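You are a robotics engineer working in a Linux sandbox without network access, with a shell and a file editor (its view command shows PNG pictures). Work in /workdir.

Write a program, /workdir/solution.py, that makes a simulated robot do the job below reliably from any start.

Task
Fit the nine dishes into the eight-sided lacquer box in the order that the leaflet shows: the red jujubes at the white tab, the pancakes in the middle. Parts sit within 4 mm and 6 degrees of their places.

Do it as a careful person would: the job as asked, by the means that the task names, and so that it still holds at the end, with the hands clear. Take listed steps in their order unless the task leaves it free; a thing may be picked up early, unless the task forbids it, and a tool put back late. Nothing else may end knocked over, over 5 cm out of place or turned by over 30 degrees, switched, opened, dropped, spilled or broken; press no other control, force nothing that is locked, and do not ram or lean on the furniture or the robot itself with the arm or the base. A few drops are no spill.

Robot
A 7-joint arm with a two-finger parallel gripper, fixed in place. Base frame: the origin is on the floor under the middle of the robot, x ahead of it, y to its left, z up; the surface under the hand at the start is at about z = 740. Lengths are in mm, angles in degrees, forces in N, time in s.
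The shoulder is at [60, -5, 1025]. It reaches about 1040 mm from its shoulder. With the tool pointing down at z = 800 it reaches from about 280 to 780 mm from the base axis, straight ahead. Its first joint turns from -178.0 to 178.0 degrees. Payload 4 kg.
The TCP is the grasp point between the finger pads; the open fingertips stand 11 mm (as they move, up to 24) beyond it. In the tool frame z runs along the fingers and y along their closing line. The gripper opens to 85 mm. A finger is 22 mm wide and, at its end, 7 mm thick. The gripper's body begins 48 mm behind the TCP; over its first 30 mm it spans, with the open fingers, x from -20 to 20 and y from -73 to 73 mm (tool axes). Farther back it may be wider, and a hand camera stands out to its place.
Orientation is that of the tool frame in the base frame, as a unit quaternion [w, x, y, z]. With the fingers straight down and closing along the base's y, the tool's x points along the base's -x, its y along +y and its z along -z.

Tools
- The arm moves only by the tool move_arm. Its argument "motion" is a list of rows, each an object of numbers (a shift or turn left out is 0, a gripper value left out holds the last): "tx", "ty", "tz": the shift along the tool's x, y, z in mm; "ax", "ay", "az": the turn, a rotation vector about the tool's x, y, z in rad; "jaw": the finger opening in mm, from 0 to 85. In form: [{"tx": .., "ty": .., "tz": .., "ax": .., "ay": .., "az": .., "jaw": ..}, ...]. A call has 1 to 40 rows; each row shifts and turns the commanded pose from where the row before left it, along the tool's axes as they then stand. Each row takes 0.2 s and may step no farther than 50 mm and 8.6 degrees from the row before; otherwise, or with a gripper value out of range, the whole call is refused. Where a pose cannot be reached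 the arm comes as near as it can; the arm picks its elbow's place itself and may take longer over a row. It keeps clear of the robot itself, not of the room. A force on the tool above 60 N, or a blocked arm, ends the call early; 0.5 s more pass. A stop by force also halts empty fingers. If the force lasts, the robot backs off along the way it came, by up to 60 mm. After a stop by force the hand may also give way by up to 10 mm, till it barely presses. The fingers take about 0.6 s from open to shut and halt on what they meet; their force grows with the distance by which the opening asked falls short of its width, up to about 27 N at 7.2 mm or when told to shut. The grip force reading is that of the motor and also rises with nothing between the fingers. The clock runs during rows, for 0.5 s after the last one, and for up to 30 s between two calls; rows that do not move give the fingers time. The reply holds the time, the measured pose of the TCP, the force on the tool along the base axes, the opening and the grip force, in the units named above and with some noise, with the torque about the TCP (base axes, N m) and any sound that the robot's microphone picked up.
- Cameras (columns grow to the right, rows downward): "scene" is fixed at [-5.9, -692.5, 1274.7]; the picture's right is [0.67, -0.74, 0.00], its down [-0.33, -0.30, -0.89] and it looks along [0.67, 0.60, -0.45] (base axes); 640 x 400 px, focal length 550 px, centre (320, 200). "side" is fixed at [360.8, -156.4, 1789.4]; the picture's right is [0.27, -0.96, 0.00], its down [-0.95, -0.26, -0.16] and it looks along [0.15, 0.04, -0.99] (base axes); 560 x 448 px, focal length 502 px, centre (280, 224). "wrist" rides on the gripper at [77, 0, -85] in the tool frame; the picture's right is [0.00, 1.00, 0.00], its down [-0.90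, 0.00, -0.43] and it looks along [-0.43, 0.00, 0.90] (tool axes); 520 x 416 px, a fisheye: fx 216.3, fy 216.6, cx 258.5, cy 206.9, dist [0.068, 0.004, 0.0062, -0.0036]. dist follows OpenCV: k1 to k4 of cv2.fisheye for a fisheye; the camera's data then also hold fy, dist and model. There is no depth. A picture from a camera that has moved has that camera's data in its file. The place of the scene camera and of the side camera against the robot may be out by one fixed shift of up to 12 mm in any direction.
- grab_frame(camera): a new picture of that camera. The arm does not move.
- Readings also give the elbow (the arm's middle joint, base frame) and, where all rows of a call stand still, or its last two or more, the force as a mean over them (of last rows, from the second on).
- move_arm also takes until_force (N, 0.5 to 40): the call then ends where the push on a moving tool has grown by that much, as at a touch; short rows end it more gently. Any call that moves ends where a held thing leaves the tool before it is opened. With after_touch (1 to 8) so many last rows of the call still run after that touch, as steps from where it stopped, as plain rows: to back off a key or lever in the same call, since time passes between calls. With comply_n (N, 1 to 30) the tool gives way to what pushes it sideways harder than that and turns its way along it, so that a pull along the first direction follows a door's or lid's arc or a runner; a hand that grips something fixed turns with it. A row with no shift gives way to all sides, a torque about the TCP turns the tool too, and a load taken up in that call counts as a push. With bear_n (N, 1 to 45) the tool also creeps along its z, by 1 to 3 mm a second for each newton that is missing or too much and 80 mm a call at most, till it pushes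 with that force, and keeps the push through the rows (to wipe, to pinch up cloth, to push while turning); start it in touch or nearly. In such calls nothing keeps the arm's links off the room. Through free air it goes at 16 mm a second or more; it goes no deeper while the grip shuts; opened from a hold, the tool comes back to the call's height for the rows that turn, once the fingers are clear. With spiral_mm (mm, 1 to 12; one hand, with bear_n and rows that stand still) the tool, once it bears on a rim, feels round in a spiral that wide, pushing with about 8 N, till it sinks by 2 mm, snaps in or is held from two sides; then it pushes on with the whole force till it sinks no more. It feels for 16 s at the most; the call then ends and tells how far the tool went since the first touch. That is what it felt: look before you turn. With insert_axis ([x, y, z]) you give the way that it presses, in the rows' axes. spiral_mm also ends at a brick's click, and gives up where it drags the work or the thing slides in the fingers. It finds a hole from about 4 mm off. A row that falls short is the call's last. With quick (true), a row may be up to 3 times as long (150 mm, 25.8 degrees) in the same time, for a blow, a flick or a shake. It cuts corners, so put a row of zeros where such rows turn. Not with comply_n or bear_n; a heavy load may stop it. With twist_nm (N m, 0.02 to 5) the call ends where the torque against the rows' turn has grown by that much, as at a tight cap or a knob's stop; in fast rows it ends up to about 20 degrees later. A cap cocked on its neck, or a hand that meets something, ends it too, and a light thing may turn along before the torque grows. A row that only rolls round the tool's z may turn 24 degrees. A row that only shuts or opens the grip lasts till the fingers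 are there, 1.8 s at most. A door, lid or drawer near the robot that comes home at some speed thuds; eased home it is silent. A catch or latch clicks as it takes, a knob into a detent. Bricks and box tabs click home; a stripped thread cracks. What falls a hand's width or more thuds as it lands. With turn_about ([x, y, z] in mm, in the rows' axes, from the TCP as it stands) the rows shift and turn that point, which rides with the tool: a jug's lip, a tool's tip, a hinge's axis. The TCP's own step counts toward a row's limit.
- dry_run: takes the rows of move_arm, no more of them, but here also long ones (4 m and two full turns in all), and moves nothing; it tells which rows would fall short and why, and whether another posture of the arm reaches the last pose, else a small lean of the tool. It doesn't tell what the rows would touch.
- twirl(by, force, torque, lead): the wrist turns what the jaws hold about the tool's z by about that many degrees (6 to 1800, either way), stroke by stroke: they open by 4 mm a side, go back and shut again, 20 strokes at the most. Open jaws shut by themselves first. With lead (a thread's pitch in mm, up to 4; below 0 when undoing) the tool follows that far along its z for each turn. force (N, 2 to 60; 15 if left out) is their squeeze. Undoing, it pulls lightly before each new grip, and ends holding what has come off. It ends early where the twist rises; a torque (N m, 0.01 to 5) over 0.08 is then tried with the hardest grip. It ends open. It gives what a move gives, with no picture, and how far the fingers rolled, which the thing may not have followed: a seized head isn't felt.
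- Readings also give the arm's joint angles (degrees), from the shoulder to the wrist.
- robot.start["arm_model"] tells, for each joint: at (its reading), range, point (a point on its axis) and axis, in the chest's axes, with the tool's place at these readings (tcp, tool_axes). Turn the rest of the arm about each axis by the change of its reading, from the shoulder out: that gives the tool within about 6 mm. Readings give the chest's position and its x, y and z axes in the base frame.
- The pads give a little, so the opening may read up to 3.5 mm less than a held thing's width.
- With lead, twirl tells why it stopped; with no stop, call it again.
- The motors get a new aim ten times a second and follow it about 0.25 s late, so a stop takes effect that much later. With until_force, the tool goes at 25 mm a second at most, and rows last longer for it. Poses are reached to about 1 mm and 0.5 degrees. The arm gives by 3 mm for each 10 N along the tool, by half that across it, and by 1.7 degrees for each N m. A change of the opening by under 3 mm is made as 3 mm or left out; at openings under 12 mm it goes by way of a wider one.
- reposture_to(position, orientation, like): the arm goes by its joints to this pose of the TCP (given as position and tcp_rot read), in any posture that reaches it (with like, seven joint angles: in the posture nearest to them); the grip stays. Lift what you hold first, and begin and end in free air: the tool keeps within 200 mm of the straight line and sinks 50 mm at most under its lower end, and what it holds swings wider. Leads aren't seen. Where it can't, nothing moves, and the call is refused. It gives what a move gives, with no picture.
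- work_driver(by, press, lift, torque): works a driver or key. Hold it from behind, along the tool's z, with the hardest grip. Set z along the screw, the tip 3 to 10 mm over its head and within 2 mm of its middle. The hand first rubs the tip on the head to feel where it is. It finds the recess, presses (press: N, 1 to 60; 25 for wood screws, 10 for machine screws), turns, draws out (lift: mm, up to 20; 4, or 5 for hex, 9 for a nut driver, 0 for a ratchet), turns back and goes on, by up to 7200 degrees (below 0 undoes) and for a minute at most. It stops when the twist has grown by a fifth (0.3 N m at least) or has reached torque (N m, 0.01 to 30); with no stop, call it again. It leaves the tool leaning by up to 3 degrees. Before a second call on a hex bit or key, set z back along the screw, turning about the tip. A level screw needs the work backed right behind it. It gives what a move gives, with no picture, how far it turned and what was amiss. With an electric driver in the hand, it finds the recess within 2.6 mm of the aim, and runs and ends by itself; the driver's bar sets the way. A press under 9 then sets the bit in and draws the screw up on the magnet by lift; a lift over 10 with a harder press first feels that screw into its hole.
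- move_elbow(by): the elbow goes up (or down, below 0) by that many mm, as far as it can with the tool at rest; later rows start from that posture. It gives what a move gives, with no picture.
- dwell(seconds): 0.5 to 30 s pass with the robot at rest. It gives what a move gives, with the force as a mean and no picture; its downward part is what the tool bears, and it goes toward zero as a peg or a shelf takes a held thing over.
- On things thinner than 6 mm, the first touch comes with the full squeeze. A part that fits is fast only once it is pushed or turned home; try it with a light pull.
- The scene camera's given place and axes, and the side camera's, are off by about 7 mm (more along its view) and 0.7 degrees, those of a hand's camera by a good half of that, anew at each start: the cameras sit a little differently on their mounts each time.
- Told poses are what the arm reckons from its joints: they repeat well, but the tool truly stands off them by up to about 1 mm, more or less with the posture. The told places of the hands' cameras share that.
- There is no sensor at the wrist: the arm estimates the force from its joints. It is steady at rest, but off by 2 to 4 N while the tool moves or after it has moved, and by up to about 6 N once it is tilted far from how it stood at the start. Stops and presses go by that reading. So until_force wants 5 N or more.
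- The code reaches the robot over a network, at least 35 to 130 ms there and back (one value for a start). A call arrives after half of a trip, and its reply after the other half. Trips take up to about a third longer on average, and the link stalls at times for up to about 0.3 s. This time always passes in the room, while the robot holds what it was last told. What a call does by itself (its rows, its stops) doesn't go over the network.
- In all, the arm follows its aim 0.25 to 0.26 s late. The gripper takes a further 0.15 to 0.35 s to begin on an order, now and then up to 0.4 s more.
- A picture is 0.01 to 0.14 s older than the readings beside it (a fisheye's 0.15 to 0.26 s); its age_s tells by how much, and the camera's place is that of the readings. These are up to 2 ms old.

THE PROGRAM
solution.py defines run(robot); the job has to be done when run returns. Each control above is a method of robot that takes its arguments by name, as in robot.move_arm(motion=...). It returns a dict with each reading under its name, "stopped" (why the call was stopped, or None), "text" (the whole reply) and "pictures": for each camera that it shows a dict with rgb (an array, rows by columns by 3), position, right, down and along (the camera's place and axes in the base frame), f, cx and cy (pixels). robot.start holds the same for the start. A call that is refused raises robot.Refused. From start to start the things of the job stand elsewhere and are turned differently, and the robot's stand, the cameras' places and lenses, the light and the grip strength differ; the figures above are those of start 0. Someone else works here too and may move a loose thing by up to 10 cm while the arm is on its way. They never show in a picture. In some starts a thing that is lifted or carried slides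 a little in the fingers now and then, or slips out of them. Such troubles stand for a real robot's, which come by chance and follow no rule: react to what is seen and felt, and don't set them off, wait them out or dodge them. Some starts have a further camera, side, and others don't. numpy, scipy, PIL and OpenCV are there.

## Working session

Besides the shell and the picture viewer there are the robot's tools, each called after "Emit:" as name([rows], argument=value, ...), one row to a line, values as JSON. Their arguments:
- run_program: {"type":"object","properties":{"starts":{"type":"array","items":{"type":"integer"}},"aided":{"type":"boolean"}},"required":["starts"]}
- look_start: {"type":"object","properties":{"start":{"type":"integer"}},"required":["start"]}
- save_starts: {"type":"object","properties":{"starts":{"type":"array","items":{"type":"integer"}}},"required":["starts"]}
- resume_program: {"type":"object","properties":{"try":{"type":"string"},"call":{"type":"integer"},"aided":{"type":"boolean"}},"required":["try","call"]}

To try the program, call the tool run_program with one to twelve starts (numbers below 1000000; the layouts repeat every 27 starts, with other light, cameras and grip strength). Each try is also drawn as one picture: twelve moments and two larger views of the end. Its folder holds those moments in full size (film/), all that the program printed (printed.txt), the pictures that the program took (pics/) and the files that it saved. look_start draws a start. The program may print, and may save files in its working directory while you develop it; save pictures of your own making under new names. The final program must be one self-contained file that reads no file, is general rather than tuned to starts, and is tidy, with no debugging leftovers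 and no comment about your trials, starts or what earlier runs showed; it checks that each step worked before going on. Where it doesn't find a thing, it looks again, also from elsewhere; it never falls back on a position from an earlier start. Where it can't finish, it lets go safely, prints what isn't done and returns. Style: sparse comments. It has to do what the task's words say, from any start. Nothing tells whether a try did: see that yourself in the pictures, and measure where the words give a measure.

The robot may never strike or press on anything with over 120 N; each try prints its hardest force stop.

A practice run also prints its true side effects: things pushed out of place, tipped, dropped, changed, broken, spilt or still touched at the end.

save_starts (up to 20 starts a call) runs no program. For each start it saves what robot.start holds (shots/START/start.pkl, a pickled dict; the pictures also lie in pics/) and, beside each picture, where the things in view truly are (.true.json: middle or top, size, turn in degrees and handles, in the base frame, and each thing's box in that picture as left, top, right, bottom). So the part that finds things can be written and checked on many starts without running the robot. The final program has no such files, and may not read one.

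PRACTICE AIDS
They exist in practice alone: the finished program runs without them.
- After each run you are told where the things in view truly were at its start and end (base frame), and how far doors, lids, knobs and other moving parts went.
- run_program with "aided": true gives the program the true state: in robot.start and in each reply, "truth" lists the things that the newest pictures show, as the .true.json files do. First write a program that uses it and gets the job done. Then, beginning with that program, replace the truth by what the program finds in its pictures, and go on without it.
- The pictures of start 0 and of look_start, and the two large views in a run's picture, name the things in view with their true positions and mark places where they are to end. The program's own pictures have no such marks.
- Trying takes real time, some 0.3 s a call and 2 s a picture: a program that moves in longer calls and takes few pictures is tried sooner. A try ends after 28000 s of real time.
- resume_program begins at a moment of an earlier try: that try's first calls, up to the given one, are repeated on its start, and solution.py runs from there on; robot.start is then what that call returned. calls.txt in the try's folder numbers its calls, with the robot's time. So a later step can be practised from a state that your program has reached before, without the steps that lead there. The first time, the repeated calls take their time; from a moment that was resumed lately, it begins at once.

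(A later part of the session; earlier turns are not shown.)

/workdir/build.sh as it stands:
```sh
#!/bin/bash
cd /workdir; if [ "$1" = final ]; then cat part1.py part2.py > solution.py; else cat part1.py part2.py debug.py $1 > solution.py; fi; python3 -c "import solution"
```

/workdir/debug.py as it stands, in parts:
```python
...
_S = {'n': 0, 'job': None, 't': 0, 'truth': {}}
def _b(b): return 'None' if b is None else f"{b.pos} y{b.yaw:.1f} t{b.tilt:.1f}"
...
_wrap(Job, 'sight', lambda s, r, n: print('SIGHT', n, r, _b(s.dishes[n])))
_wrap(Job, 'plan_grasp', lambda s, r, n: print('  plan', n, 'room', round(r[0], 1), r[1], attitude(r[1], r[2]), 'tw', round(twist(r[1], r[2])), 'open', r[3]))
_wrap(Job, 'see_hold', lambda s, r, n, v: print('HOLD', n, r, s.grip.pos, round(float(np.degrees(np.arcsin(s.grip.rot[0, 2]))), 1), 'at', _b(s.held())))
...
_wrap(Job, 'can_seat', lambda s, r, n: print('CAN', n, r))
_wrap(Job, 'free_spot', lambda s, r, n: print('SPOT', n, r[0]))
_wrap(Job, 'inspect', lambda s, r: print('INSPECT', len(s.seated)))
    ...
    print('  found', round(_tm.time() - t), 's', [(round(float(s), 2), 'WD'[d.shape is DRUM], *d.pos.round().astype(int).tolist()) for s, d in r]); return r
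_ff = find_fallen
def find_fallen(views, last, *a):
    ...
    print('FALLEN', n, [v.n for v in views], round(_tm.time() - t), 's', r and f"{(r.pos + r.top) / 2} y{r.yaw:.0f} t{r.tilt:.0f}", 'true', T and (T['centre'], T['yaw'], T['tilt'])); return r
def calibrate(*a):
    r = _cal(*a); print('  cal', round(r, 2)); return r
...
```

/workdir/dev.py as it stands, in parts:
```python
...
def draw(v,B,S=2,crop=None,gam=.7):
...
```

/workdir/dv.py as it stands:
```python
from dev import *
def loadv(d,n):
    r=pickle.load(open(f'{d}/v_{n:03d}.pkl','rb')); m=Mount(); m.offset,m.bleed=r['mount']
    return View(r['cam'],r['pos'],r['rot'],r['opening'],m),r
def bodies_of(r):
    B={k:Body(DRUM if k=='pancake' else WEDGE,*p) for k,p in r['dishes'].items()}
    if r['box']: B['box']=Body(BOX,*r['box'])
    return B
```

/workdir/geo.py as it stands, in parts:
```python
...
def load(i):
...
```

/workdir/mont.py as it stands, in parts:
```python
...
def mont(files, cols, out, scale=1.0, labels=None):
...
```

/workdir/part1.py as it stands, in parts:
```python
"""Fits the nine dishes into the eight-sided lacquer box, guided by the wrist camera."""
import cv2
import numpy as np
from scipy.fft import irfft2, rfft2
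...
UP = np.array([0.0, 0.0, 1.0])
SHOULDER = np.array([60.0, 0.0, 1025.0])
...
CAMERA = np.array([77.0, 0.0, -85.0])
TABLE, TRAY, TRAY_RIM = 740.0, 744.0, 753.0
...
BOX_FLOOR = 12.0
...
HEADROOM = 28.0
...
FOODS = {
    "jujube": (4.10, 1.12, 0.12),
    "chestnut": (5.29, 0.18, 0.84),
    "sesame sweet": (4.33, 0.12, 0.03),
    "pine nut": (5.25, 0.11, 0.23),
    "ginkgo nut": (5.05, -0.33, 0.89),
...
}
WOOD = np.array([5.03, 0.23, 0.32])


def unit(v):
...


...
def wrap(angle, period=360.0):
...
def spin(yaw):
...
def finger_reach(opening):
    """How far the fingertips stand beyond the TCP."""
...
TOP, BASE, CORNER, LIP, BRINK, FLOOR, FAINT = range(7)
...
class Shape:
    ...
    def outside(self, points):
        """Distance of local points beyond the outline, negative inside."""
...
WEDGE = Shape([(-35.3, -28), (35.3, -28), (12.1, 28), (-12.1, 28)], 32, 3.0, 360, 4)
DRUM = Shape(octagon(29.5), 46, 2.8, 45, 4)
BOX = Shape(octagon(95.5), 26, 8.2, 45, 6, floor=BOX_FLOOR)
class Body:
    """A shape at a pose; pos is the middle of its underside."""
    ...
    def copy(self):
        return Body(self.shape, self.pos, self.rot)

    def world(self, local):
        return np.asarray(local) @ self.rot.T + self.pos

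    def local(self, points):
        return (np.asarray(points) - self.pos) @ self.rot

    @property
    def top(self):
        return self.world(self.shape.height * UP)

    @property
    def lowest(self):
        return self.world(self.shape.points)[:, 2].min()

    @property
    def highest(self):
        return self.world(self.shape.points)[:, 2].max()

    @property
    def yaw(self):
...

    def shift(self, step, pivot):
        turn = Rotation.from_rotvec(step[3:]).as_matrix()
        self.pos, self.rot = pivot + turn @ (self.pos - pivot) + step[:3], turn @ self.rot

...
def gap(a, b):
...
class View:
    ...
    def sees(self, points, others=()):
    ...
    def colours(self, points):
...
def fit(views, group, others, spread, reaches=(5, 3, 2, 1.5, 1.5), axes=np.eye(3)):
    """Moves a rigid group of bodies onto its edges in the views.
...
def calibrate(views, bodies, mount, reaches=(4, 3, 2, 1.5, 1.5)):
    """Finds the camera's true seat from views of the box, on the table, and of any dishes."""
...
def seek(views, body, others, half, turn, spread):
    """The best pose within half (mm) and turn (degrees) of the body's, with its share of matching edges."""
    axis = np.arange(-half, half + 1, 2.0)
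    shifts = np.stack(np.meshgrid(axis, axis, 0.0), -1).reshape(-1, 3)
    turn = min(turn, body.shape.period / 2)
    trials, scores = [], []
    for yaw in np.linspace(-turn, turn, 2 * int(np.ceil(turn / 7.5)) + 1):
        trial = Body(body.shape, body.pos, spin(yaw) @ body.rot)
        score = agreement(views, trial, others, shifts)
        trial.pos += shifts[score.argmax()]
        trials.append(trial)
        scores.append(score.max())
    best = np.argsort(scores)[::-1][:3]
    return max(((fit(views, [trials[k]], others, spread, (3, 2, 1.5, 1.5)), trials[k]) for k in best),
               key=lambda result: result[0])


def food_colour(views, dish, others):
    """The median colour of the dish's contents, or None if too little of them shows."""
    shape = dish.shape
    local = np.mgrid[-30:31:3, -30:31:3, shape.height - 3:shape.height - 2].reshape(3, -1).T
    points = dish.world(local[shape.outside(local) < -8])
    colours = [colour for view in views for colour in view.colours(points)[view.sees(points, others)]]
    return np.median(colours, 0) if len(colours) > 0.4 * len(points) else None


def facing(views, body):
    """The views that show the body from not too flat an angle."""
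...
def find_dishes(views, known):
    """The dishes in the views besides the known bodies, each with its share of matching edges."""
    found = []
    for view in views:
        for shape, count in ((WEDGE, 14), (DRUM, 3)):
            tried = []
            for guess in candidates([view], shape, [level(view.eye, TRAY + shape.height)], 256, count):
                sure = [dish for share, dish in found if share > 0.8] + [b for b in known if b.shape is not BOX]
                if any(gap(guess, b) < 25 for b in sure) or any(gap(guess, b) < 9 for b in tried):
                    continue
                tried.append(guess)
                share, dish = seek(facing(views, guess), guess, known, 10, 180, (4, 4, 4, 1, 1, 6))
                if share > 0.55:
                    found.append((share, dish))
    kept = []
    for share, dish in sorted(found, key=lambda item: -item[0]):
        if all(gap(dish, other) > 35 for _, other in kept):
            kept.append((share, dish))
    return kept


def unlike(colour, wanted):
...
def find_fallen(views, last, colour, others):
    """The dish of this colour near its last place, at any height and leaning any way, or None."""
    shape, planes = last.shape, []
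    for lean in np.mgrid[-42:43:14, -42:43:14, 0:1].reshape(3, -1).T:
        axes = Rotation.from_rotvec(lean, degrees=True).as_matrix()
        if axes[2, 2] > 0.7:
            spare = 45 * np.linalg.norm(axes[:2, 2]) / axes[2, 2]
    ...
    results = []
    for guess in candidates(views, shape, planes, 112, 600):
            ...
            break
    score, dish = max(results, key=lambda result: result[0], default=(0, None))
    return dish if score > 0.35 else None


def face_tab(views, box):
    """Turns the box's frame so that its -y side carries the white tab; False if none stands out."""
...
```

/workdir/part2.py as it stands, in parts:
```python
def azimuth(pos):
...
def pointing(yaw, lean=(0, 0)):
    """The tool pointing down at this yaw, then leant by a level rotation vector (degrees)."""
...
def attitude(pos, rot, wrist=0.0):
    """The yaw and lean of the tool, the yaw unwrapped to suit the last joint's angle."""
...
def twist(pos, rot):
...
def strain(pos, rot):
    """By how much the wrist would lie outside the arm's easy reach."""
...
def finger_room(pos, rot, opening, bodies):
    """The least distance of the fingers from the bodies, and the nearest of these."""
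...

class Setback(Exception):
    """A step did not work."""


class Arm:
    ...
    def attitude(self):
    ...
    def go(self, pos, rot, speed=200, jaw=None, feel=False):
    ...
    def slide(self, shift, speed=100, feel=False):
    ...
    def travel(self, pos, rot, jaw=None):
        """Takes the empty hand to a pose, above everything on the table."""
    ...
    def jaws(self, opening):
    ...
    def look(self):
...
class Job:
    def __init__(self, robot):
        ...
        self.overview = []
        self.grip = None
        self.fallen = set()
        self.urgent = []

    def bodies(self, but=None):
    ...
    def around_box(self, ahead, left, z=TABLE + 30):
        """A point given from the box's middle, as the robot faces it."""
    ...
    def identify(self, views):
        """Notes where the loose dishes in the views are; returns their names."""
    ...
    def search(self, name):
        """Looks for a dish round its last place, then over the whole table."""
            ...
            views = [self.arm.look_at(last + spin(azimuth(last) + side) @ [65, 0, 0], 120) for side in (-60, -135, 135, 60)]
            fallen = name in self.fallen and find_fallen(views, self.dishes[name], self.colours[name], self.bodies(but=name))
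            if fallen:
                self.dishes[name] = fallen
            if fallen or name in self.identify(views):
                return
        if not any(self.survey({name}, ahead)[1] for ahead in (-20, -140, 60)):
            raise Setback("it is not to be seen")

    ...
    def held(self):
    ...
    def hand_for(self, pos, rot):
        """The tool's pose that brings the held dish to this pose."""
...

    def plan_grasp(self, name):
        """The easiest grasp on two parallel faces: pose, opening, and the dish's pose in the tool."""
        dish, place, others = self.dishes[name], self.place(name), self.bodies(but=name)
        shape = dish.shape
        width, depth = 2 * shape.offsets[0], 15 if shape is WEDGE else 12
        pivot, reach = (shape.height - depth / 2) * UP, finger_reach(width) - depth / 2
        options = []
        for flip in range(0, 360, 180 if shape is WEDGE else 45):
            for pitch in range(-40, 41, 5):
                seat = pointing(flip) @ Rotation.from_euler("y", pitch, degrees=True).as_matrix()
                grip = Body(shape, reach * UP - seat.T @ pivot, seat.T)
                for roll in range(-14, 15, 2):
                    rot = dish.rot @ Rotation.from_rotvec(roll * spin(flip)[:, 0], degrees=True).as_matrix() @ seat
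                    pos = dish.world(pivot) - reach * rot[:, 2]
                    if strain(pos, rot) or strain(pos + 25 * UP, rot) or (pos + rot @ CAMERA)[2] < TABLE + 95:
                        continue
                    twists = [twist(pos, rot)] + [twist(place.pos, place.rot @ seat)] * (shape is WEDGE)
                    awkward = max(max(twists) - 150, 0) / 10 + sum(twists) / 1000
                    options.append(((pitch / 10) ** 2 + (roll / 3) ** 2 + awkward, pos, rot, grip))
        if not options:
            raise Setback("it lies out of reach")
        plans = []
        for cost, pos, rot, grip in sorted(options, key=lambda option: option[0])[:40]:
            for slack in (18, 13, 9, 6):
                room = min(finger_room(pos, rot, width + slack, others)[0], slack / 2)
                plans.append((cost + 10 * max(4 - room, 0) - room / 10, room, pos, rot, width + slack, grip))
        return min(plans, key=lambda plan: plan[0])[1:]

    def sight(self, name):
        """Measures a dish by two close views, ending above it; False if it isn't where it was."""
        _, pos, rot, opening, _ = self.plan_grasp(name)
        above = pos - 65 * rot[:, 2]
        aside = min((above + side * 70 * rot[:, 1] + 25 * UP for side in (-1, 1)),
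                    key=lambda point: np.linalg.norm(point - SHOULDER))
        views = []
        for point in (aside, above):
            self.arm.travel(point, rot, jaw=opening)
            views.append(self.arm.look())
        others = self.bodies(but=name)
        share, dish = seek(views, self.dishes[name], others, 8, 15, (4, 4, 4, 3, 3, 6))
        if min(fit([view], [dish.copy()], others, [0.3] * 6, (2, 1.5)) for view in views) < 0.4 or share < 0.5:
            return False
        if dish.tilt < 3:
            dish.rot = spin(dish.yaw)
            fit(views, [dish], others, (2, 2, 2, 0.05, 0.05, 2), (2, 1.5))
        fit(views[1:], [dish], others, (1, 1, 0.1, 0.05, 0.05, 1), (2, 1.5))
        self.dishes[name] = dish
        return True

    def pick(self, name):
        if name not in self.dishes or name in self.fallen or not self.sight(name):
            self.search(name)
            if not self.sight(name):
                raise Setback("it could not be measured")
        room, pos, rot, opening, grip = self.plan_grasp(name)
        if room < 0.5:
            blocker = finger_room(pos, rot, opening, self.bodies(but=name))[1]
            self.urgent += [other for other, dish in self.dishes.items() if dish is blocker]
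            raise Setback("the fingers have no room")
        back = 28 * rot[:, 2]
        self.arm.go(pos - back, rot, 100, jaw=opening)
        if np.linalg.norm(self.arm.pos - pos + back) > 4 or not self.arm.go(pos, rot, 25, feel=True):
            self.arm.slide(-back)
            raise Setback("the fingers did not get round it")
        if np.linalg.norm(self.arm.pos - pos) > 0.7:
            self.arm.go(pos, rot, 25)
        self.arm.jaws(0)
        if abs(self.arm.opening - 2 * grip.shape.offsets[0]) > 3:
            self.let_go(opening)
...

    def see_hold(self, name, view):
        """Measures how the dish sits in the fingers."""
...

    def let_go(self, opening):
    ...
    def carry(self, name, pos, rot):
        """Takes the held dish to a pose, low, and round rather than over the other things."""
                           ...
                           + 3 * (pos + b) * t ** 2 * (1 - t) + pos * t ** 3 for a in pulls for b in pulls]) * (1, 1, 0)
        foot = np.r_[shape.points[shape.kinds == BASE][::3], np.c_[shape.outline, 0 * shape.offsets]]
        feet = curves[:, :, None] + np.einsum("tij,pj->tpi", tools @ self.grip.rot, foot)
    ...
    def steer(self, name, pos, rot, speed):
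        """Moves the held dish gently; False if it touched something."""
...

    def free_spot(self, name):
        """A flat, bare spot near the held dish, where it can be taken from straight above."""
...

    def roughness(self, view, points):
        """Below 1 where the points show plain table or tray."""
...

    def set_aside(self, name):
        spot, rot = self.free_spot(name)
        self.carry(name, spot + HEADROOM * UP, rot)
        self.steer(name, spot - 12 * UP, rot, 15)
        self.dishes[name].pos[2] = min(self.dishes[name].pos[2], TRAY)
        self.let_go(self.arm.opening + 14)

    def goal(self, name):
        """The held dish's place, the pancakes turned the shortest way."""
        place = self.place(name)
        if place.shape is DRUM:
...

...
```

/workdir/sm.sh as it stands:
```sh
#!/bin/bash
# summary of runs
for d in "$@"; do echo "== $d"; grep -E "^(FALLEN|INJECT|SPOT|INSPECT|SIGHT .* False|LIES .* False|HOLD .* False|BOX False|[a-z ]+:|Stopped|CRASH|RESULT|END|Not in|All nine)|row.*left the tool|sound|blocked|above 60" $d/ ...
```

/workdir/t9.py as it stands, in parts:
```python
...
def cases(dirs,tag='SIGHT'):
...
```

```bash
cd /workdir; grep -B4 -A3 "LIES rice puff False" runs/011_start14/printed.txt | cut -c1-150; grep -E "^(INSPECT|SIGHT|LIES .* False)" runs/011_start14/printed.txt | tail -7; cat > t10.py <<'E'
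from t9 import *
U=[]
for d,name,ok,ns in cases(sys.argv[1:]):
    L=[loadv(d,n) for n in ns]; r=L[-1][1]; vs=[v for v,_ in L]; B=bodies_of(r); t=r['truth'][name+' dish']
    O=[b for k,b in B.items() if k!=name]
    sh,b=seek(vs,B[name],O,8,15,(4,4,4,3,3,6))
    e=np.linalg.norm((b.pos+b.top)/2-t['centre'])
    U.append((unlike(food_colour(vs,b,O),r['colours'][name]),sh,e,d[5:],name,ns))
U.sort(reverse=True)
for u in U[:16]: print(np.round(u[:3],2),*u[3:])
print(len(U)); U.sort(key=lambda u:u[1])
for u in U[:14]: print(np.round(u[:3],2),*u[3:])
E
python3 t10.py runs/010_start2* runs/011_start{11,14,22,24} runs/013_*
```

```text
BOX True [ 412.  -475.5  740. ] y-132.7 t0.0
     fit 0.52 [ 410.2 -416.3  752.1] y-177.4 t0.0
     seek 0.89 d [-3.5  0.3  0. ] 2.2 tilt 0.0
     col [4.41, 0.55, -0.16]
LIES rice puff False
   mv t381 [ 328.4 -469.4  900.   -60.2    0.    -0. ] err[ 0.1 -0.8 -0.3  0.1  0.3 -0. ] F[-1.2  1.4 -1.4] w84.7 j[22 79 12]  
   look 77
   mv t383 [ 430.6 -393.8  900.   -46.7    0.    -0. ] err[-0.1  0.6 -0.9 -0.3 -0.  -0.1] F[-0.5  0.8 -0.8] w84.7 j[19 80 10]  
SIGHT walnut True [ 280.5 -753.7  745. ] y43.5 t0.0
SIGHT walnut True [  93.5 -514.4  739.9] y42.9 t0.0
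SIGHT rice puff True [ 597.9 -225.6  744.2] y34.9 t0.0
LIES rice puff False
INSPECT 8
SIGHT pancake True [ 215.3 -674.9  744.1] y13.2 t0.0
INSPECT 9
[ 6.09  0.29 54.33] 011_start11 ginkgo nut [38, 39]
[3.32 0.83 0.89] 013_start10 persimmon [75, 76]
[ 2.91  0.44 54.19] 013_start7 chestnut [23, 24]
[ 2.88  0.45 61.36] 013_start10 chestnut [33, 34]
[2.75 0.88 0.71] 010_start21 chestnut [16, 17]
[2.58 0.94 1.16] 013_start5 persimmon [58, 59]
[2.44 0.93 1.24] 010_start2 persimmon [39, 40]
[2.16 0.62 2.68] 013_start20 chestnut [45, 46]
[2.08 0.92 0.56] 011_start24 chestnut [16, 17]
[1.93 0.74 2.47] 013_start5 persimmon [66, 67]
[1.9  0.79 2.8 ] 010_start2 jujube [11, 12]
[1.88 0.86 1.05] 013_start10 persimmon [68, 69]
[1.81 0.7  1.62] 013_start20 ginkgo nut [75, 76]
[1.8  0.78 0.73] 010_start21 persimmon [43, 44]
[1.76 0.91 1.44] 011_start22 sesame sweet [21, 22]
[1.74 0.97 0.81] 011_start14 persimmon [59, 60]
123
[ 1.46  0.21 34.97] 011_start11 sesame sweet [24, 25]
[ 6.09  0.29 54.33] 011_start11 ginkgo nut [38, 39]
[ 2.91  0.44 54.19] 013_start7 chestnut [23, 24]
[ 2.88  0.45 61.36] 013_start10 chestnut [33, 34]
[1.46 0.57 5.6 ] 013_start20 jujube [26, 27]
[1.31 0.61 1.26] 013_start7 pine nut [48, 49]
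[2.16 0.62 2.68] 013_start20 chestnut [45, 46]
[1.67 0.64 0.57] 010_start21 jujube [23, 24]
[1.3  0.66 1.53] 013_start20 pine nut [63, 64]
[1.74 0.68 0.99] 013_start10 jujube [18, 19]
[1.81 0.7  1.62] 013_start20 ginkgo nut [75, 76]
[0.94 0.71 0.49] 013_start7 jujube [11, 12]
[1.1  0.72 1.31] 013_start20 jujube [11, 12]
[1.18 0.73 2.15] 013_start5 jujube [25, 26]
```

```bash
cd /workdir; python3 - <<'E'
s=open('part1.py').read()
s=s.replace('''    @property
    def lowest(self):''','''    @property
    def centre(self):
        return (self.pos + self.top) / 2

    @property
    def lowest(self):''')
s=s.replace('''    def shift(self, step, pivot):''','''    def turned(self, rot):
        """A copy with these axes and the same centre."""
        return Body(self.shape, self.centre - self.shape.height / 2 * rot[:, 2], rot)

    def shift(self, step, pivot):''')
s=s.replace('''    turn = min(turn, body.shape.period / 2)
''','')
s=s.replace("trial = Body(body.shape, body.pos, spin(yaw) @ body.rot)","trial = body.turned(spin(yaw) @ body.rot)")
s=s.replace("seek(facing(views, guess), guess, known, 10, 180, (4, 4, 4, 1, 1, 6))","seek(facing(views, guess), guess, known, 10, shape.period / 2, (4, 4, 4, 1, 1, 6))")
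s=s.replace('''    colours = [colour for view in views for colour in view.colours(points)[view.sees(points, others)]]
''','''    colours = [colour for view in views if unit(view.eye - dish.top) @ dish.rot[:, 2] > 0.2
               for colour in view.colours(points)[view.sees(points, others)]]
''')
s=s.replace('''def face_tab(''','''def find_toppled(views, last, colour, others):
    """The dish near its last place, lying on a side or leaning steeply, or None."""
    shape = last.shape
    grid = np.mgrid[-100:101:4, -100:101:4, 0:1].reshape(3, -1).T + [*last.pos[:2], TABLE + 28]
    red = np.mean([(view.colours(grid)[:, 1] > 0.7) & view.sees(grid) for view in views], 0)
    red *= np.all([body.shape.outside(body.local(grid)) > 6 for body in others], 0)
    spot = grid[cv2.GaussianBlur(red.reshape(51, 51), (0, 0), 4).argmax()]
    results = []
    for normal in shape.normals[:3 if shape is WEDGE else 1]:
        for tilt in (55, 72, 90, 108):
            guess = Body(shape, spot - shape.height / 2 * UP, np.eye(3))
            guess = guess.turned(Rotation.from_rotvec(tilt * np.cross(UP, normal), degrees=True).as_matrix())
            guess.pos[2] += TABLE + 2 - guess.lowest
            results.append(seek(views, guess, others, 20, 180, (4, 4, 4, 6, 6, 6)))
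    share, dish = max(results, key=lambda result: result[0])
    ways = dish, dish.turned(dish.rot * (-1, 1, -1))
    misfits = [unlike(food_colour(views, way, others), colour) for way in ways]
    return ways[np.argmin(np.where(np.isinf(misfits), 4, misfits))] if share > 0.5 else None


def face_tab(''')
open('part1.py','w').write(s)
E
python3 - <<'E'
from dv import *
ims=[]
for ns in ((78,79,80,81),(94,95,96,97)):
    L=[loadv('runs/013_start20',n) for n in ns]; r=L[-1][1]; vs=[v for v,_ in L]; B=bodies_of(r); name='ginkgo nut'
    O=[b for k,b in B.items() if k!=name]; t=time.time()
    b=find_toppled(vs,B[name],r['colours'][name],O)
    print(time.time()-t, b and (b.centre,b.rot.round(2),b.tilt,fit(vs,[b.copy()],O,[.1]*6,(1.5,))),r['truth'][name+' dish'])
    if not ims: ims=[draw(v,[b] if b else [],3,(np.array([693,150,762]),70)) for v in vs]
mont(ims,4,'v/a.png',0.9)
E
```

```text
10.025095462799072 (array([692.90595466, 149.12089974, 763.23253158]), array([[-0.33,  0.82, -0.47],
       [ 0.17, -0.44, -0.88],
       [-0.93, -0.37,  0.01]]), np.float64(89.61635514740742), np.float64(0.7754115484304877)) {'name': 'ginkgo nut dish', 'centre': [693.0, 150.0, 762.0], 'size': [71.0, 56.0, 32.0], 'yaw': 152.0, 'tilt': 90, 'foot_top_z': [719.0, 805.0]}
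9.926427125930786 (array([692.67059538, 149.18554924, 763.03896567]), array([[-0.33,  0.82, -0.47],
       [ 0.17, -0.44, -0.88],
       [-0.93, -0.37,  0.01]]), np.float64(89.29412998622355), np.float64(0.7372951369557604)) {'name': 'ginkgo nut dish', 'centre': [693.0, 150.0, 762.0], 'size': [71.0, 56.0, 32.0], 'yaw': 152.0, 'tilt': 90, 'foot_top_z': [719.0, 805.0]}
```

View /workdir/v/a.png

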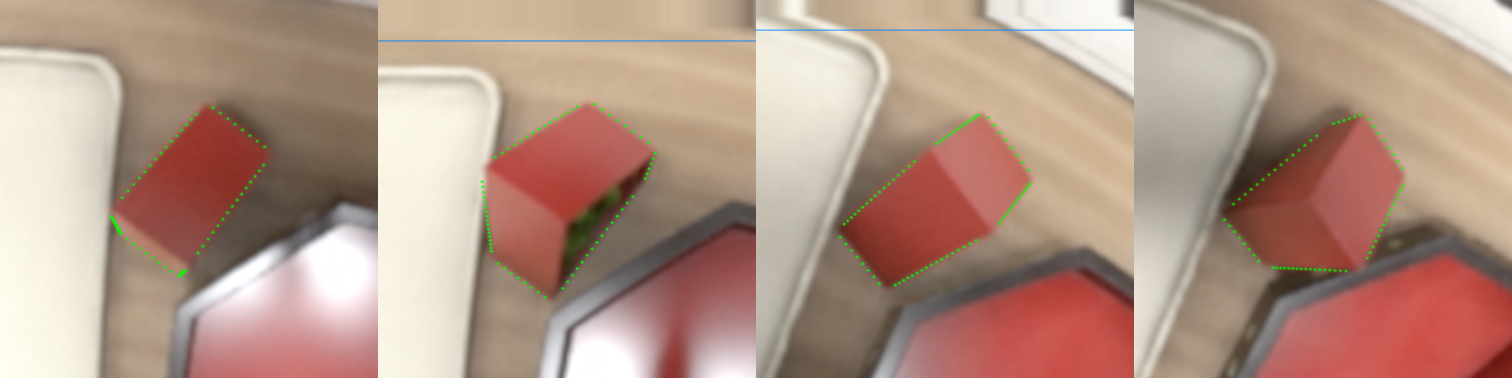

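```bash
cd /workdir; python3 - <<'E'
s=open('part1.py').read()
s=s.replace('''WOOD = np.array([5.03, 0.23, 0.32])
''','''WOOD = np.array([5.03, 0.23, 0.32])
LACQUER = np.array([3.6, 1.05, 0.15])
''')
s=s.replace('''    misfits = [unlike(food_colour(views, way, others), colour) for way in ways]
    return ways[np.argmin(np.where(np.isinf(misfits), 4, misfits))] if share > 0.5 else None
''','''    faces = [food_colour(views, way, others) for way in ways]
    bare = [0 if face is None else unlike(face, colour) - unlike(face, LACQUER) for face in faces]
    return ways[np.argmin(bare)] if share > 0.5 else None
''')
open('part1.py','w').write(s)

s=open('part2.py').read()
s=s.replace('''class Setback(Exception):''','''def grips(dish):
    """Ways to hold a dish, in its own frame: the tool's axes, the pads' middle, and the width.

    A dish is held by two parallel sides, one that has toppled by its base and rim.
    """
    shape = dish.shape
    if dish.tilt < 50:
        flips = range(0, 360, 180 if shape is WEDGE else 45)
        return [(pointing(flip), (shape.height + PAD - shape.depth) * UP, 2 * shape.offsets[0]) for flip in flips]
    up = unit(dish.rot[2] * (1, 1, 0))
    middle = up * ((shape.outline @ up[:2]).max() - 18) + shape.height / 2 * UP
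    return [(np.c_[np.cross(up, side * UP), side * UP, -up], middle, shape.height) for side in (-1, 1)]


class Setback(Exception):''')
s=s.replace("(shape.height + PAD - shape.depth) * UP","(shape.height - (8 if shape is WEDGE else 5)) * UP")
old=s[s.index("    def plan_grasp"):s.index("        if not options:")]
new='''    def plan_grasp(self, name):
        """The easiest grasp of a dish that has not failed yet."""
        dish, place, others = self.dishes[name], self.place(name), self.bodies(but=name)
        options = []
        for axes, middle, width in grips(dish):
            reach = finger_reach(width) - 7
            for pitch, roll in product(range(-40, 41, 5), range(-14, 15, 2)):
                seat = axes @ Rotation.from_euler("y", pitch, degrees=True).as_matrix()
                rot = dish.rot @ axes @ Rotation.from_euler("XY", (roll, pitch), degrees=True).as_matrix()
                pos = dish.world(middle) - reach * rot[:, 2]
                if strain(pos, rot) or strain(pos + 35 * UP, rot) or (pos + rot @ CAMERA)[2] < TABLE + 95:
                    continue
                twists = [twist(pos, rot)] + [twist(place.pos, place.rot @ seat)] * (dish.shape is WEDGE)
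                awkward = max(max(twists) - 150, 0) / 10 + sum(twists) / 1000
                failed = sum(np.linalg.norm(pos - p) < 20 and abs(rot - r).max() < 0.15 for p, r in self.failed)
                grip = Body(dish.shape, reach * UP - seat.T @ middle, seat.T)
                options.append(((pitch / 10) ** 2 + (roll / 3) ** 2 + awkward + 2 * failed, pos, rot, width, grip))
'''
s=s.replace(old,new)
old=s[s.index("        plans = []\n"):s.index("    def sight")]
new='''        plans = []
        for cost, pos, rot, width, grip in sorted(options, key=lambda option: option[0])[:100]:
            for slack in (18, 13, 9, 6):
                room = min(finger_room(pos, rot, width + slack, others)[0], slack / 2)
                plans.append((cost + 10 * max(4 - room, 0) - room / 10, Grasp(pos, rot, width, width + slack, grip)))
        return min(plans, key=lambda plan: plan[0])[1]

'''
s=s.replace(old,new)
old=s[s.index("    def sight"):s.index("    def see_hold")]
new='''    def sight(self, name):
        """Measures a dish by two close views, ending above it; False if it isn't where it was."""
        grasp, others = self.plan_grasp(name), self.bodies(but=name)
        above = grasp.pos - 65 * grasp.rot[:, 2]
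        aside = [above + side * 70 * unit(grasp.rot[:, 1] * (1, 1, 0)) + 25 * UP for side in (-1, 1)]
        views = []
        for point in (min(aside, key=lambda point: np.linalg.norm(point - SHOULDER)), above):
            self.arm.travel(point, grasp.rot, jaw=grasp.opening)
            views.append(self.arm.look())
        share, dish = seek(views, self.dishes[name], others, 8, 15, (4, 4, 4, 3, 3, 6))
        if share < 0.5 or min(fit([view], [dish.copy()], others, [0.3] * 6, (2, 1.5)) for view in views) < 0.4:
            return False
        upright = dish.turned(spin(dish.yaw))
        if dish.tilt < 10 and fit(views, [upright], others, (2, 2, 2, 0.05, 0.05, 2), (3, 2, 1.5)) > share - 0.08:
            dish = upright
            if gap(dish, self.box) < 70 and dish.pos[2] < TABLE + BOX_FLOOR + 6:
                dish.pos[2] = TABLE + BOX_FLOOR
        fit(views[1:], [dish], others, (1, 1, 0.1, 0.05, 0.05, 1), (2, 1.5))
        self.dishes[name] = dish
        return True

    def pick(self, name):
        if name not in self.dishes or name in self.fallen or not self.sight(name):
            self.search(name)
            if not self.sight(name):
                raise Setback("it could not be measured")
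        pos, rot, width, opening, grip = self.plan_grasp(name)
        room, nearest = finger_room(pos, rot, opening, self.bodies(but=name))
        if room < 0.5 and nearest is not self.box:
            self.urgent += [name] + [other for other, dish in self.dishes.items() if dish is nearest]
            raise Setback("another dish is in the fingers' way")
        self.failed.append((pos, rot))
        back = 28 * rot[:, 2]
        self.arm.go(pos - back, rot, 100, jaw=opening)
        if np.linalg.norm(self.arm.pos - pos + back) > 4 or not self.arm.go(pos, rot, 25, feel=True):
            self.arm.slide(-back)
            raise Setback("the fingers did not get round it")
        if np.linalg.norm(self.arm.pos - pos) > 0.7:
            self.arm.go(pos, rot, 25)
        self.arm.jaws(0)
        if abs(self.arm.opening - width) > 3.5:
            self.let_go(opening)
            raise Setback("the grip missed")
        self.grip, self.width = grip, self.arm.opening
        self.fallen.discard(name)
        self.arm.slide((TRAY_RIM - TRAY + HEADROOM) * UP, 60)
        if not self.see_hold(name, self.arm.look()):
            self.arm.go(pos, rot, 20, feel=True)
            self.let_go(opening)
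            self.fallen.add(name)
            raise Setback("it sat badly in the fingers")
        self.failed.pop()

    def check_hold(self, name):
        self.dishes[name] = self.held()
        if self.arm.opening < self.width - 4:
            self.grip = None
            self.fallen.add(name)
            self.urgent.append(name)
            raise Setback("it slipped out")

'''
s=s.replace(old,new)
s=s.replace('''        self.grip = None
        self.fallen = set()
        self.urgent = []
''','''        self.grip = self.width = None
        self.fallen = set()
        self.urgent = []
        self.failed = []
''')
s=s.replace('''class Setback(Exception):''','''Grasp = namedtuple("Grasp", "pos rot width opening grip")


class Setback(Exception):''')
s=s.replace('''            fallen = name in self.fallen and find_fallen(views, self.dishes[name], self.colours[name], self.bodies(but=name))
            if fallen:
                self.dishes[name] = fallen
            if fallen or name in self.identify(views):
                return
''','''            clues = views, self.dishes[name], self.colours[name], self.bodies(but=name)
            if name not in self.fallen and name in self.identify(views):
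                return
            dish = max(find_fallen(*clues), find_toppled(*clues), key=lambda result: result[0])
            if dish[0] > 0.45:
                self.dishes[name] = dish[1]
                return
''')
old=s[s.index("        foot = np.r_["):s.index("        feet = ")]
s=s.replace(old,"        foot = shape.points[shape.kinds < LIP][::4]\n")
old=s[s.index("    def free_spot"):s.index("    def roughness")]
new='''    def resting(self, spot):
        """The held dish standing on the spot; a toppled one leant so far over that it will sink upright."""
        dish = self.held()
        if abs(self.grip.rot[1, 2]) < 0.7:
            return Body(dish.shape, spot, spin(dish.yaw))
        lean = spin(azimuth(spot))[:2, 0] * 52 * np.sign(self.grip.rot[1, 2]) * -1
        dish = Body(dish.shape, spot, pointing(azimuth(spot), lean) @ self.grip.rot)
        dish.pos[2] += spot[2] - dish.lowest
        return dish

    def free_spot(self, name):
        """The held dish's pose on a flat, bare spot nearby, where it can be taken from straight above."""
        start, others = self.held().pos, self.bodies(but=name)
        disc = np.mgrid[-56:57:4, -56:57:4, 0:1].reshape(3, -1).T
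        disc = disc[np.linalg.norm(disc, axis=1) < 58]
        spots = [self.around_box(ahead, left, TRAY) for ahead in range(-240, 21, 20) for left in range(-360, 361, 20)]
        for spot in sorted(spots, key=lambda spot: np.linalg.norm((spot - start)[:2])):
            rest = self.resting(spot)
            if strain(*self.hand_for(rest.pos + HEADROOM * UP, rest.rot)) or strain(spot + 110 * UP, pointing(0)):
                continue
            if any(np.linalg.norm((spot - body.pos)[:2]) < body.shape.radius + 75 for body in others):
                continue
            views = [view for view in self.overview if unit(view.eye - spot)[2] > 0.75 and view.sees(spot + disc).all()]
            if views and np.median([self.roughness(view, spot + disc) for view in views]) < 1:
                return rest
        raise Setback("there is no free spot to set it down")

'''
s=s.replace(old,new)
old=s[s.index("    def set_aside"):s.index("    def goal")]
new='''    def set_aside(self, name):
        rest = self.free_spot(name)
        self.carry(name, rest.pos + HEADROOM * UP, rest.rot)
        self.steer(name, rest.pos - 12 * UP, rest.rot, 15)
        self.dishes[name] = Body(rest.shape, [*rest.pos[:2], TABLE + 2], spin(rest.yaw))
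        if rest.tilt > 10:
            self.fallen.add(name)
        self.let_go(self.arm.opening + 18)

'''
s=s.replace(old,new)
open('part2.py','w').write(s)

s=open('part1.py').read()
s=s.replace("import cv2\n","from collections import namedtuple\nfrom itertools import product\n\nimport cv2\n",1)
s=s.replace('''    score, dish = max(results, key=lambda result: result[0], default=(0, None))
    return dish if score > 0.35 else None
''','''    return max(results, key=lambda result: result[0], default=(0, last))
''')
s=s.replace("    return ways[np.argmin(bare)] if share > 0.5 else None\n","    return share - 0.15, ways[np.argmin(bare)]\n")
open('part1.py','w').write(s)

s=open('debug.py').read()
old=s[s.index("_ff = find_fallen"):s.index("def calibrate(*a):")]
s=s.replace(old,'''def _finder(f, tag):
    def g(views, last, *a):
        _S['q'] = 1; t = _tm.time(); sc, r = f(views, last, *a); _S['q'] = 0
        n = [k for k, d in _S['job'].dishes.items() if d is last][0]; T = _S['truth'].get(n + ' dish')
        print(tag, n, views[0].n, round(_tm.time() - t), 's', f"{sc:.2f} {r.centre} y{r.yaw:.0f} t{r.tilt:.0f}", 'true', T and (T['centre'], T['yaw'], T['tilt'])); return sc, r
    return g
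find_fallen, find_toppled = _finder(find_fallen, 'FALLEN'), _finder(find_toppled, 'TOPPLED')
''')
s=s.replace("""'room', round(r[0], 1), r[1], attitude(r[1], r[2]), 'tw', round(twist(r[1], r[2])), 'open', r[3]))""","""r.pos, attitude(r.pos, r.rot), 'tw', round(twist(r.pos, r.rot)), 'open', round(r.opening)))""")
s=s.replace("print('SPOT', n, r[0])","print('SPOT', n, _b(r))")
open('debug.py','w').write(s)
E
sed -i 's/^(FALLEN|/^(TOPPLED|FALLEN|/; s/"^(FALLEN|/"^(TOPPLED|FALLEN|/' sm.sh
cat > t11.py <<'E'
from dv import *
import re
for d in sys.argv[1:]:
    seen=0
    for l in open(d+'/printed.txt'):
        m=re.match(r'FALLEN ([a-z ]+) \[?(\d+)',l)
        if not m: continue
        name=m[1]; L=[loadv(d,int(m[2])+k) for k in range(4)]; r=L[-1][1]; vs=[v for v,_ in L]; B=bodies_of(r); t=r['truth'][name+' dish']
        if t['tilt']>60:
            seen+=1
            if seen>1: continue
        O=[b for k,b in B.items() if k!=name]; out=''
        for f in (find_fallen,find_toppled):
            sc,b=f(vs,B[name],r['colours'][name],O); out+=f" | {sc:.2f} e{np.linalg.norm(b.centre-t['centre']):.0f} y{wrap(b.yaw-t['yaw'],b.shape.period):.0f} t{b.tilt:.0f}"
        print(d[5:],m[2],name[:6],t['centre'][2],t['tilt'],out,flush=True)
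E
export OMP_NUM_THREADS=1; (python3 t11.py runs/013_start10 runs/013_start20 > o1.txt &  python3 t11.py runs/013_start5 runs/013_start7 > o2.txt; wait); cat o1.txt o2.txt
```

```text
013_start10 14 jujube 756.0 0  | 0.76 e1 y0 t1 | 0.32 e9 y-22 t93
013_start10 21 jujube 756.0 0  | 0.68 e2 y-0 t3 | 0.38 e19 y65 t92
013_start10 49 sesame 768.0 0  | 0.73 e2 y-1 t7 | 0.24 e163 y-43 t62
013_start10 71 persim 765.0 12  | 0.88 e1 y-0 t12 | 0.32 e17 y0 t70
013_start10 83 walnut 756.0 0  | 0.81 e1 y0 t2 | 0.26 e57 y-14 t102
013_start10 95 rice p 760.0 0  | 0.87 e1 y0 t1 | 0.22 e15 y-110 t90
013_start20 14 jujube 756.0 0  | 0.66 e2 y-1 t0 | 0.25 e18 y116 t70
013_start20 22 jujube 768.0 0  | 0.69 e5 y-0 t1 | 0.04 e157 y104 t67
013_start20 29 jujube 756.0 0  | 0.74 e1 y-0 t1 | 0.28 e19 y-115 t88
013_start20 41 chestn 768.0 0  | 0.73 e2 y0 t0 | 0.19 e168 y43 t109
013_start20 59 pine n 768.0 0  | 0.72 e2 y-0 t2 | 0.08 e142 y141 t95
013_start20 71 ginkgo 765.0 22  | 0.72 e2 y3 t21 | 0.31 e2 y1 t37
013_start20 78 ginkgo 762.0 90  | 0.00 e66 y44 t17 | 0.62 e2 y68 t90
013_start5 14 jujube 764.0 12  | 0.74 e1 y-0 t12 | 0.37 e14 y-61 t112
013_start5 21 jujube 765.0 14  | 0.67 e2 y0 t6 | 0.36 e3 y-9 t68
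013_start5 44 pine n 768.0 0  | 0.80 e3 y0 t2 | 0.39 e150 y55 t110
013_start5 62 persim 768.0 0  | 0.76 e2 y1 t5 | 0.46 e153 y9 t112
013_start5 69 persim 756.0 0  | 0.89 e1 y-0 t0 | 0.31 e17 y-113 t84
013_start5 84 walnut 756.0 0  | 0.88 e1 y-0 t2 | 0.11 e42 y-43 t110
013_start5 96 rice p 767.0 10  | 0.95 e1 y-0 t9 | 0.45 e2 y-0 t64
013_start7 14 jujube 756.0 0  | 0.66 e1 y0 t1 | 0.30 e8 y-45 t91
013_start7 44 pine n 768.0 0  | 0.71 e1 y0 t3 | 0.05 e117 y141 t93
013_start7 57 ginkgo 760.0 0  | 0.82 e1 y-1 t0 | 0.43 e115 y24 t64
013_start7 69 persim 756.0 0  | 0.80 e1 y-0 t0 | 0.24 e14 y-3 t54
013_start7 76 persim 782.0 0  | 0.76 e1 y-1 t0 | 0.33 e18 y-2 t89
013_start7 84 persim 768.0 0  | 0.59 e3 y2 t7 | 0.18 e109 y50 t88
013_start7 96 walnut 760.0 0  | 0.80 e1 y-1 t2 | 0.34 e7 y-1 t66
```

```bash
cd /workdir; python3 - <<'E'
s=open('part1.py').read()
s=s.replace('''    spot = grid[cv2.GaussianBlur(red.reshape(51, 51), (0, 0), 4).argmax()]
    results = []
''','''    red = cv2.GaussianBlur(red.reshape(51, 51), (0, 0), 4)
    if red.max() < 0.2:
        return 0, last
    spot, results = grid[red.argmax()], []
''')
open('part1.py','w').write(s)
s=open('part2.py').read()
s=s.replace('''            dish = max(find_fallen(*clues), find_toppled(*clues), key=lambda result: result[0])
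            if dish[0] > 0.45:
                self.dishes[name] = dish[1]
                return
''','''            score, dish = find_fallen(*clues)
            if score < 0.6:
                score, dish = max((score, dish), find_toppled(*clues), key=lambda result: result[0])
            if score > 0.42:
                self.dishes[name] = dish
                return
''')
open('part2.py','w').write(s)
E
cat > mkres.py <<'E'
# usage: mkres.py rundir viewno name  -> res.py ; prints the call to resume from
import sys,pickle,zlib,base64,numpy as np
d,n,name=sys.argv[1],int(sys.argv[2]),sys.argv[3]
def ld(k): return pickle.load(open(f'{d}/v_{k:03d}.pkl','rb'))
r=ld(n); ov=[]
import cv2
for k in range(1,11):
    q=ld(k); c=dict(q['cam']); c['rgb']=cv2.imencode('.jpg',c['rgb'],[1,92])[1].tobytes(); ov.append((c,q['pos'],q['rot'],q['opening']))
st={k:r[k] for k in ('mount','box','dishes','seated','colours')}; st['ov']=ov
blob=base64.b64encode(pickle.dumps(st)).decode()
open('res.py','w').write(f'''
def _prep(self):
    import base64
    st = _pk.loads(base64.b64decode("{blob}"))
    m = self.arm.mount; m.offset, m.bleed = st['mount']; self.box = Body(BOX, *st['box']); self.seated = set(st['seated']); self.colours = st['colours']
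    self.dishes = {{k: Body(DRUM if k == 'pancake' else WEDGE, *p) for k, p in st['dishes'].items()}}
    for c, *a in st['ov']:
        c['rgb'] = cv2.imdecode(np.frombuffer(c['rgb'], np.uint8), 1); self.overview.append(View(c, *a, m))
    self.wood = WOOD
    if "{name}" in FOODS: self.fallen.add("{name}"); self.urgent.append("{name}")
Job.prepare = _prep
''')
g=[l.split()[0] for l in open(d+'/calls.txt') if 'grab_frame' in l]
print('resume at call',g[n-1])
E
python3 mkres.py runs/013_start20 78 "ginkgo nut"; cat > stop1.py <<'E'

_h = Job.handle
def _handle(self, name):
    n = len(self.seated); _h(self, name)
    if len(self.seated) > n: raise RuntimeError('enough')
Job.handle = _handle
E
./build.sh "res.py stop1.py"
```

```text
resume at call 255
```

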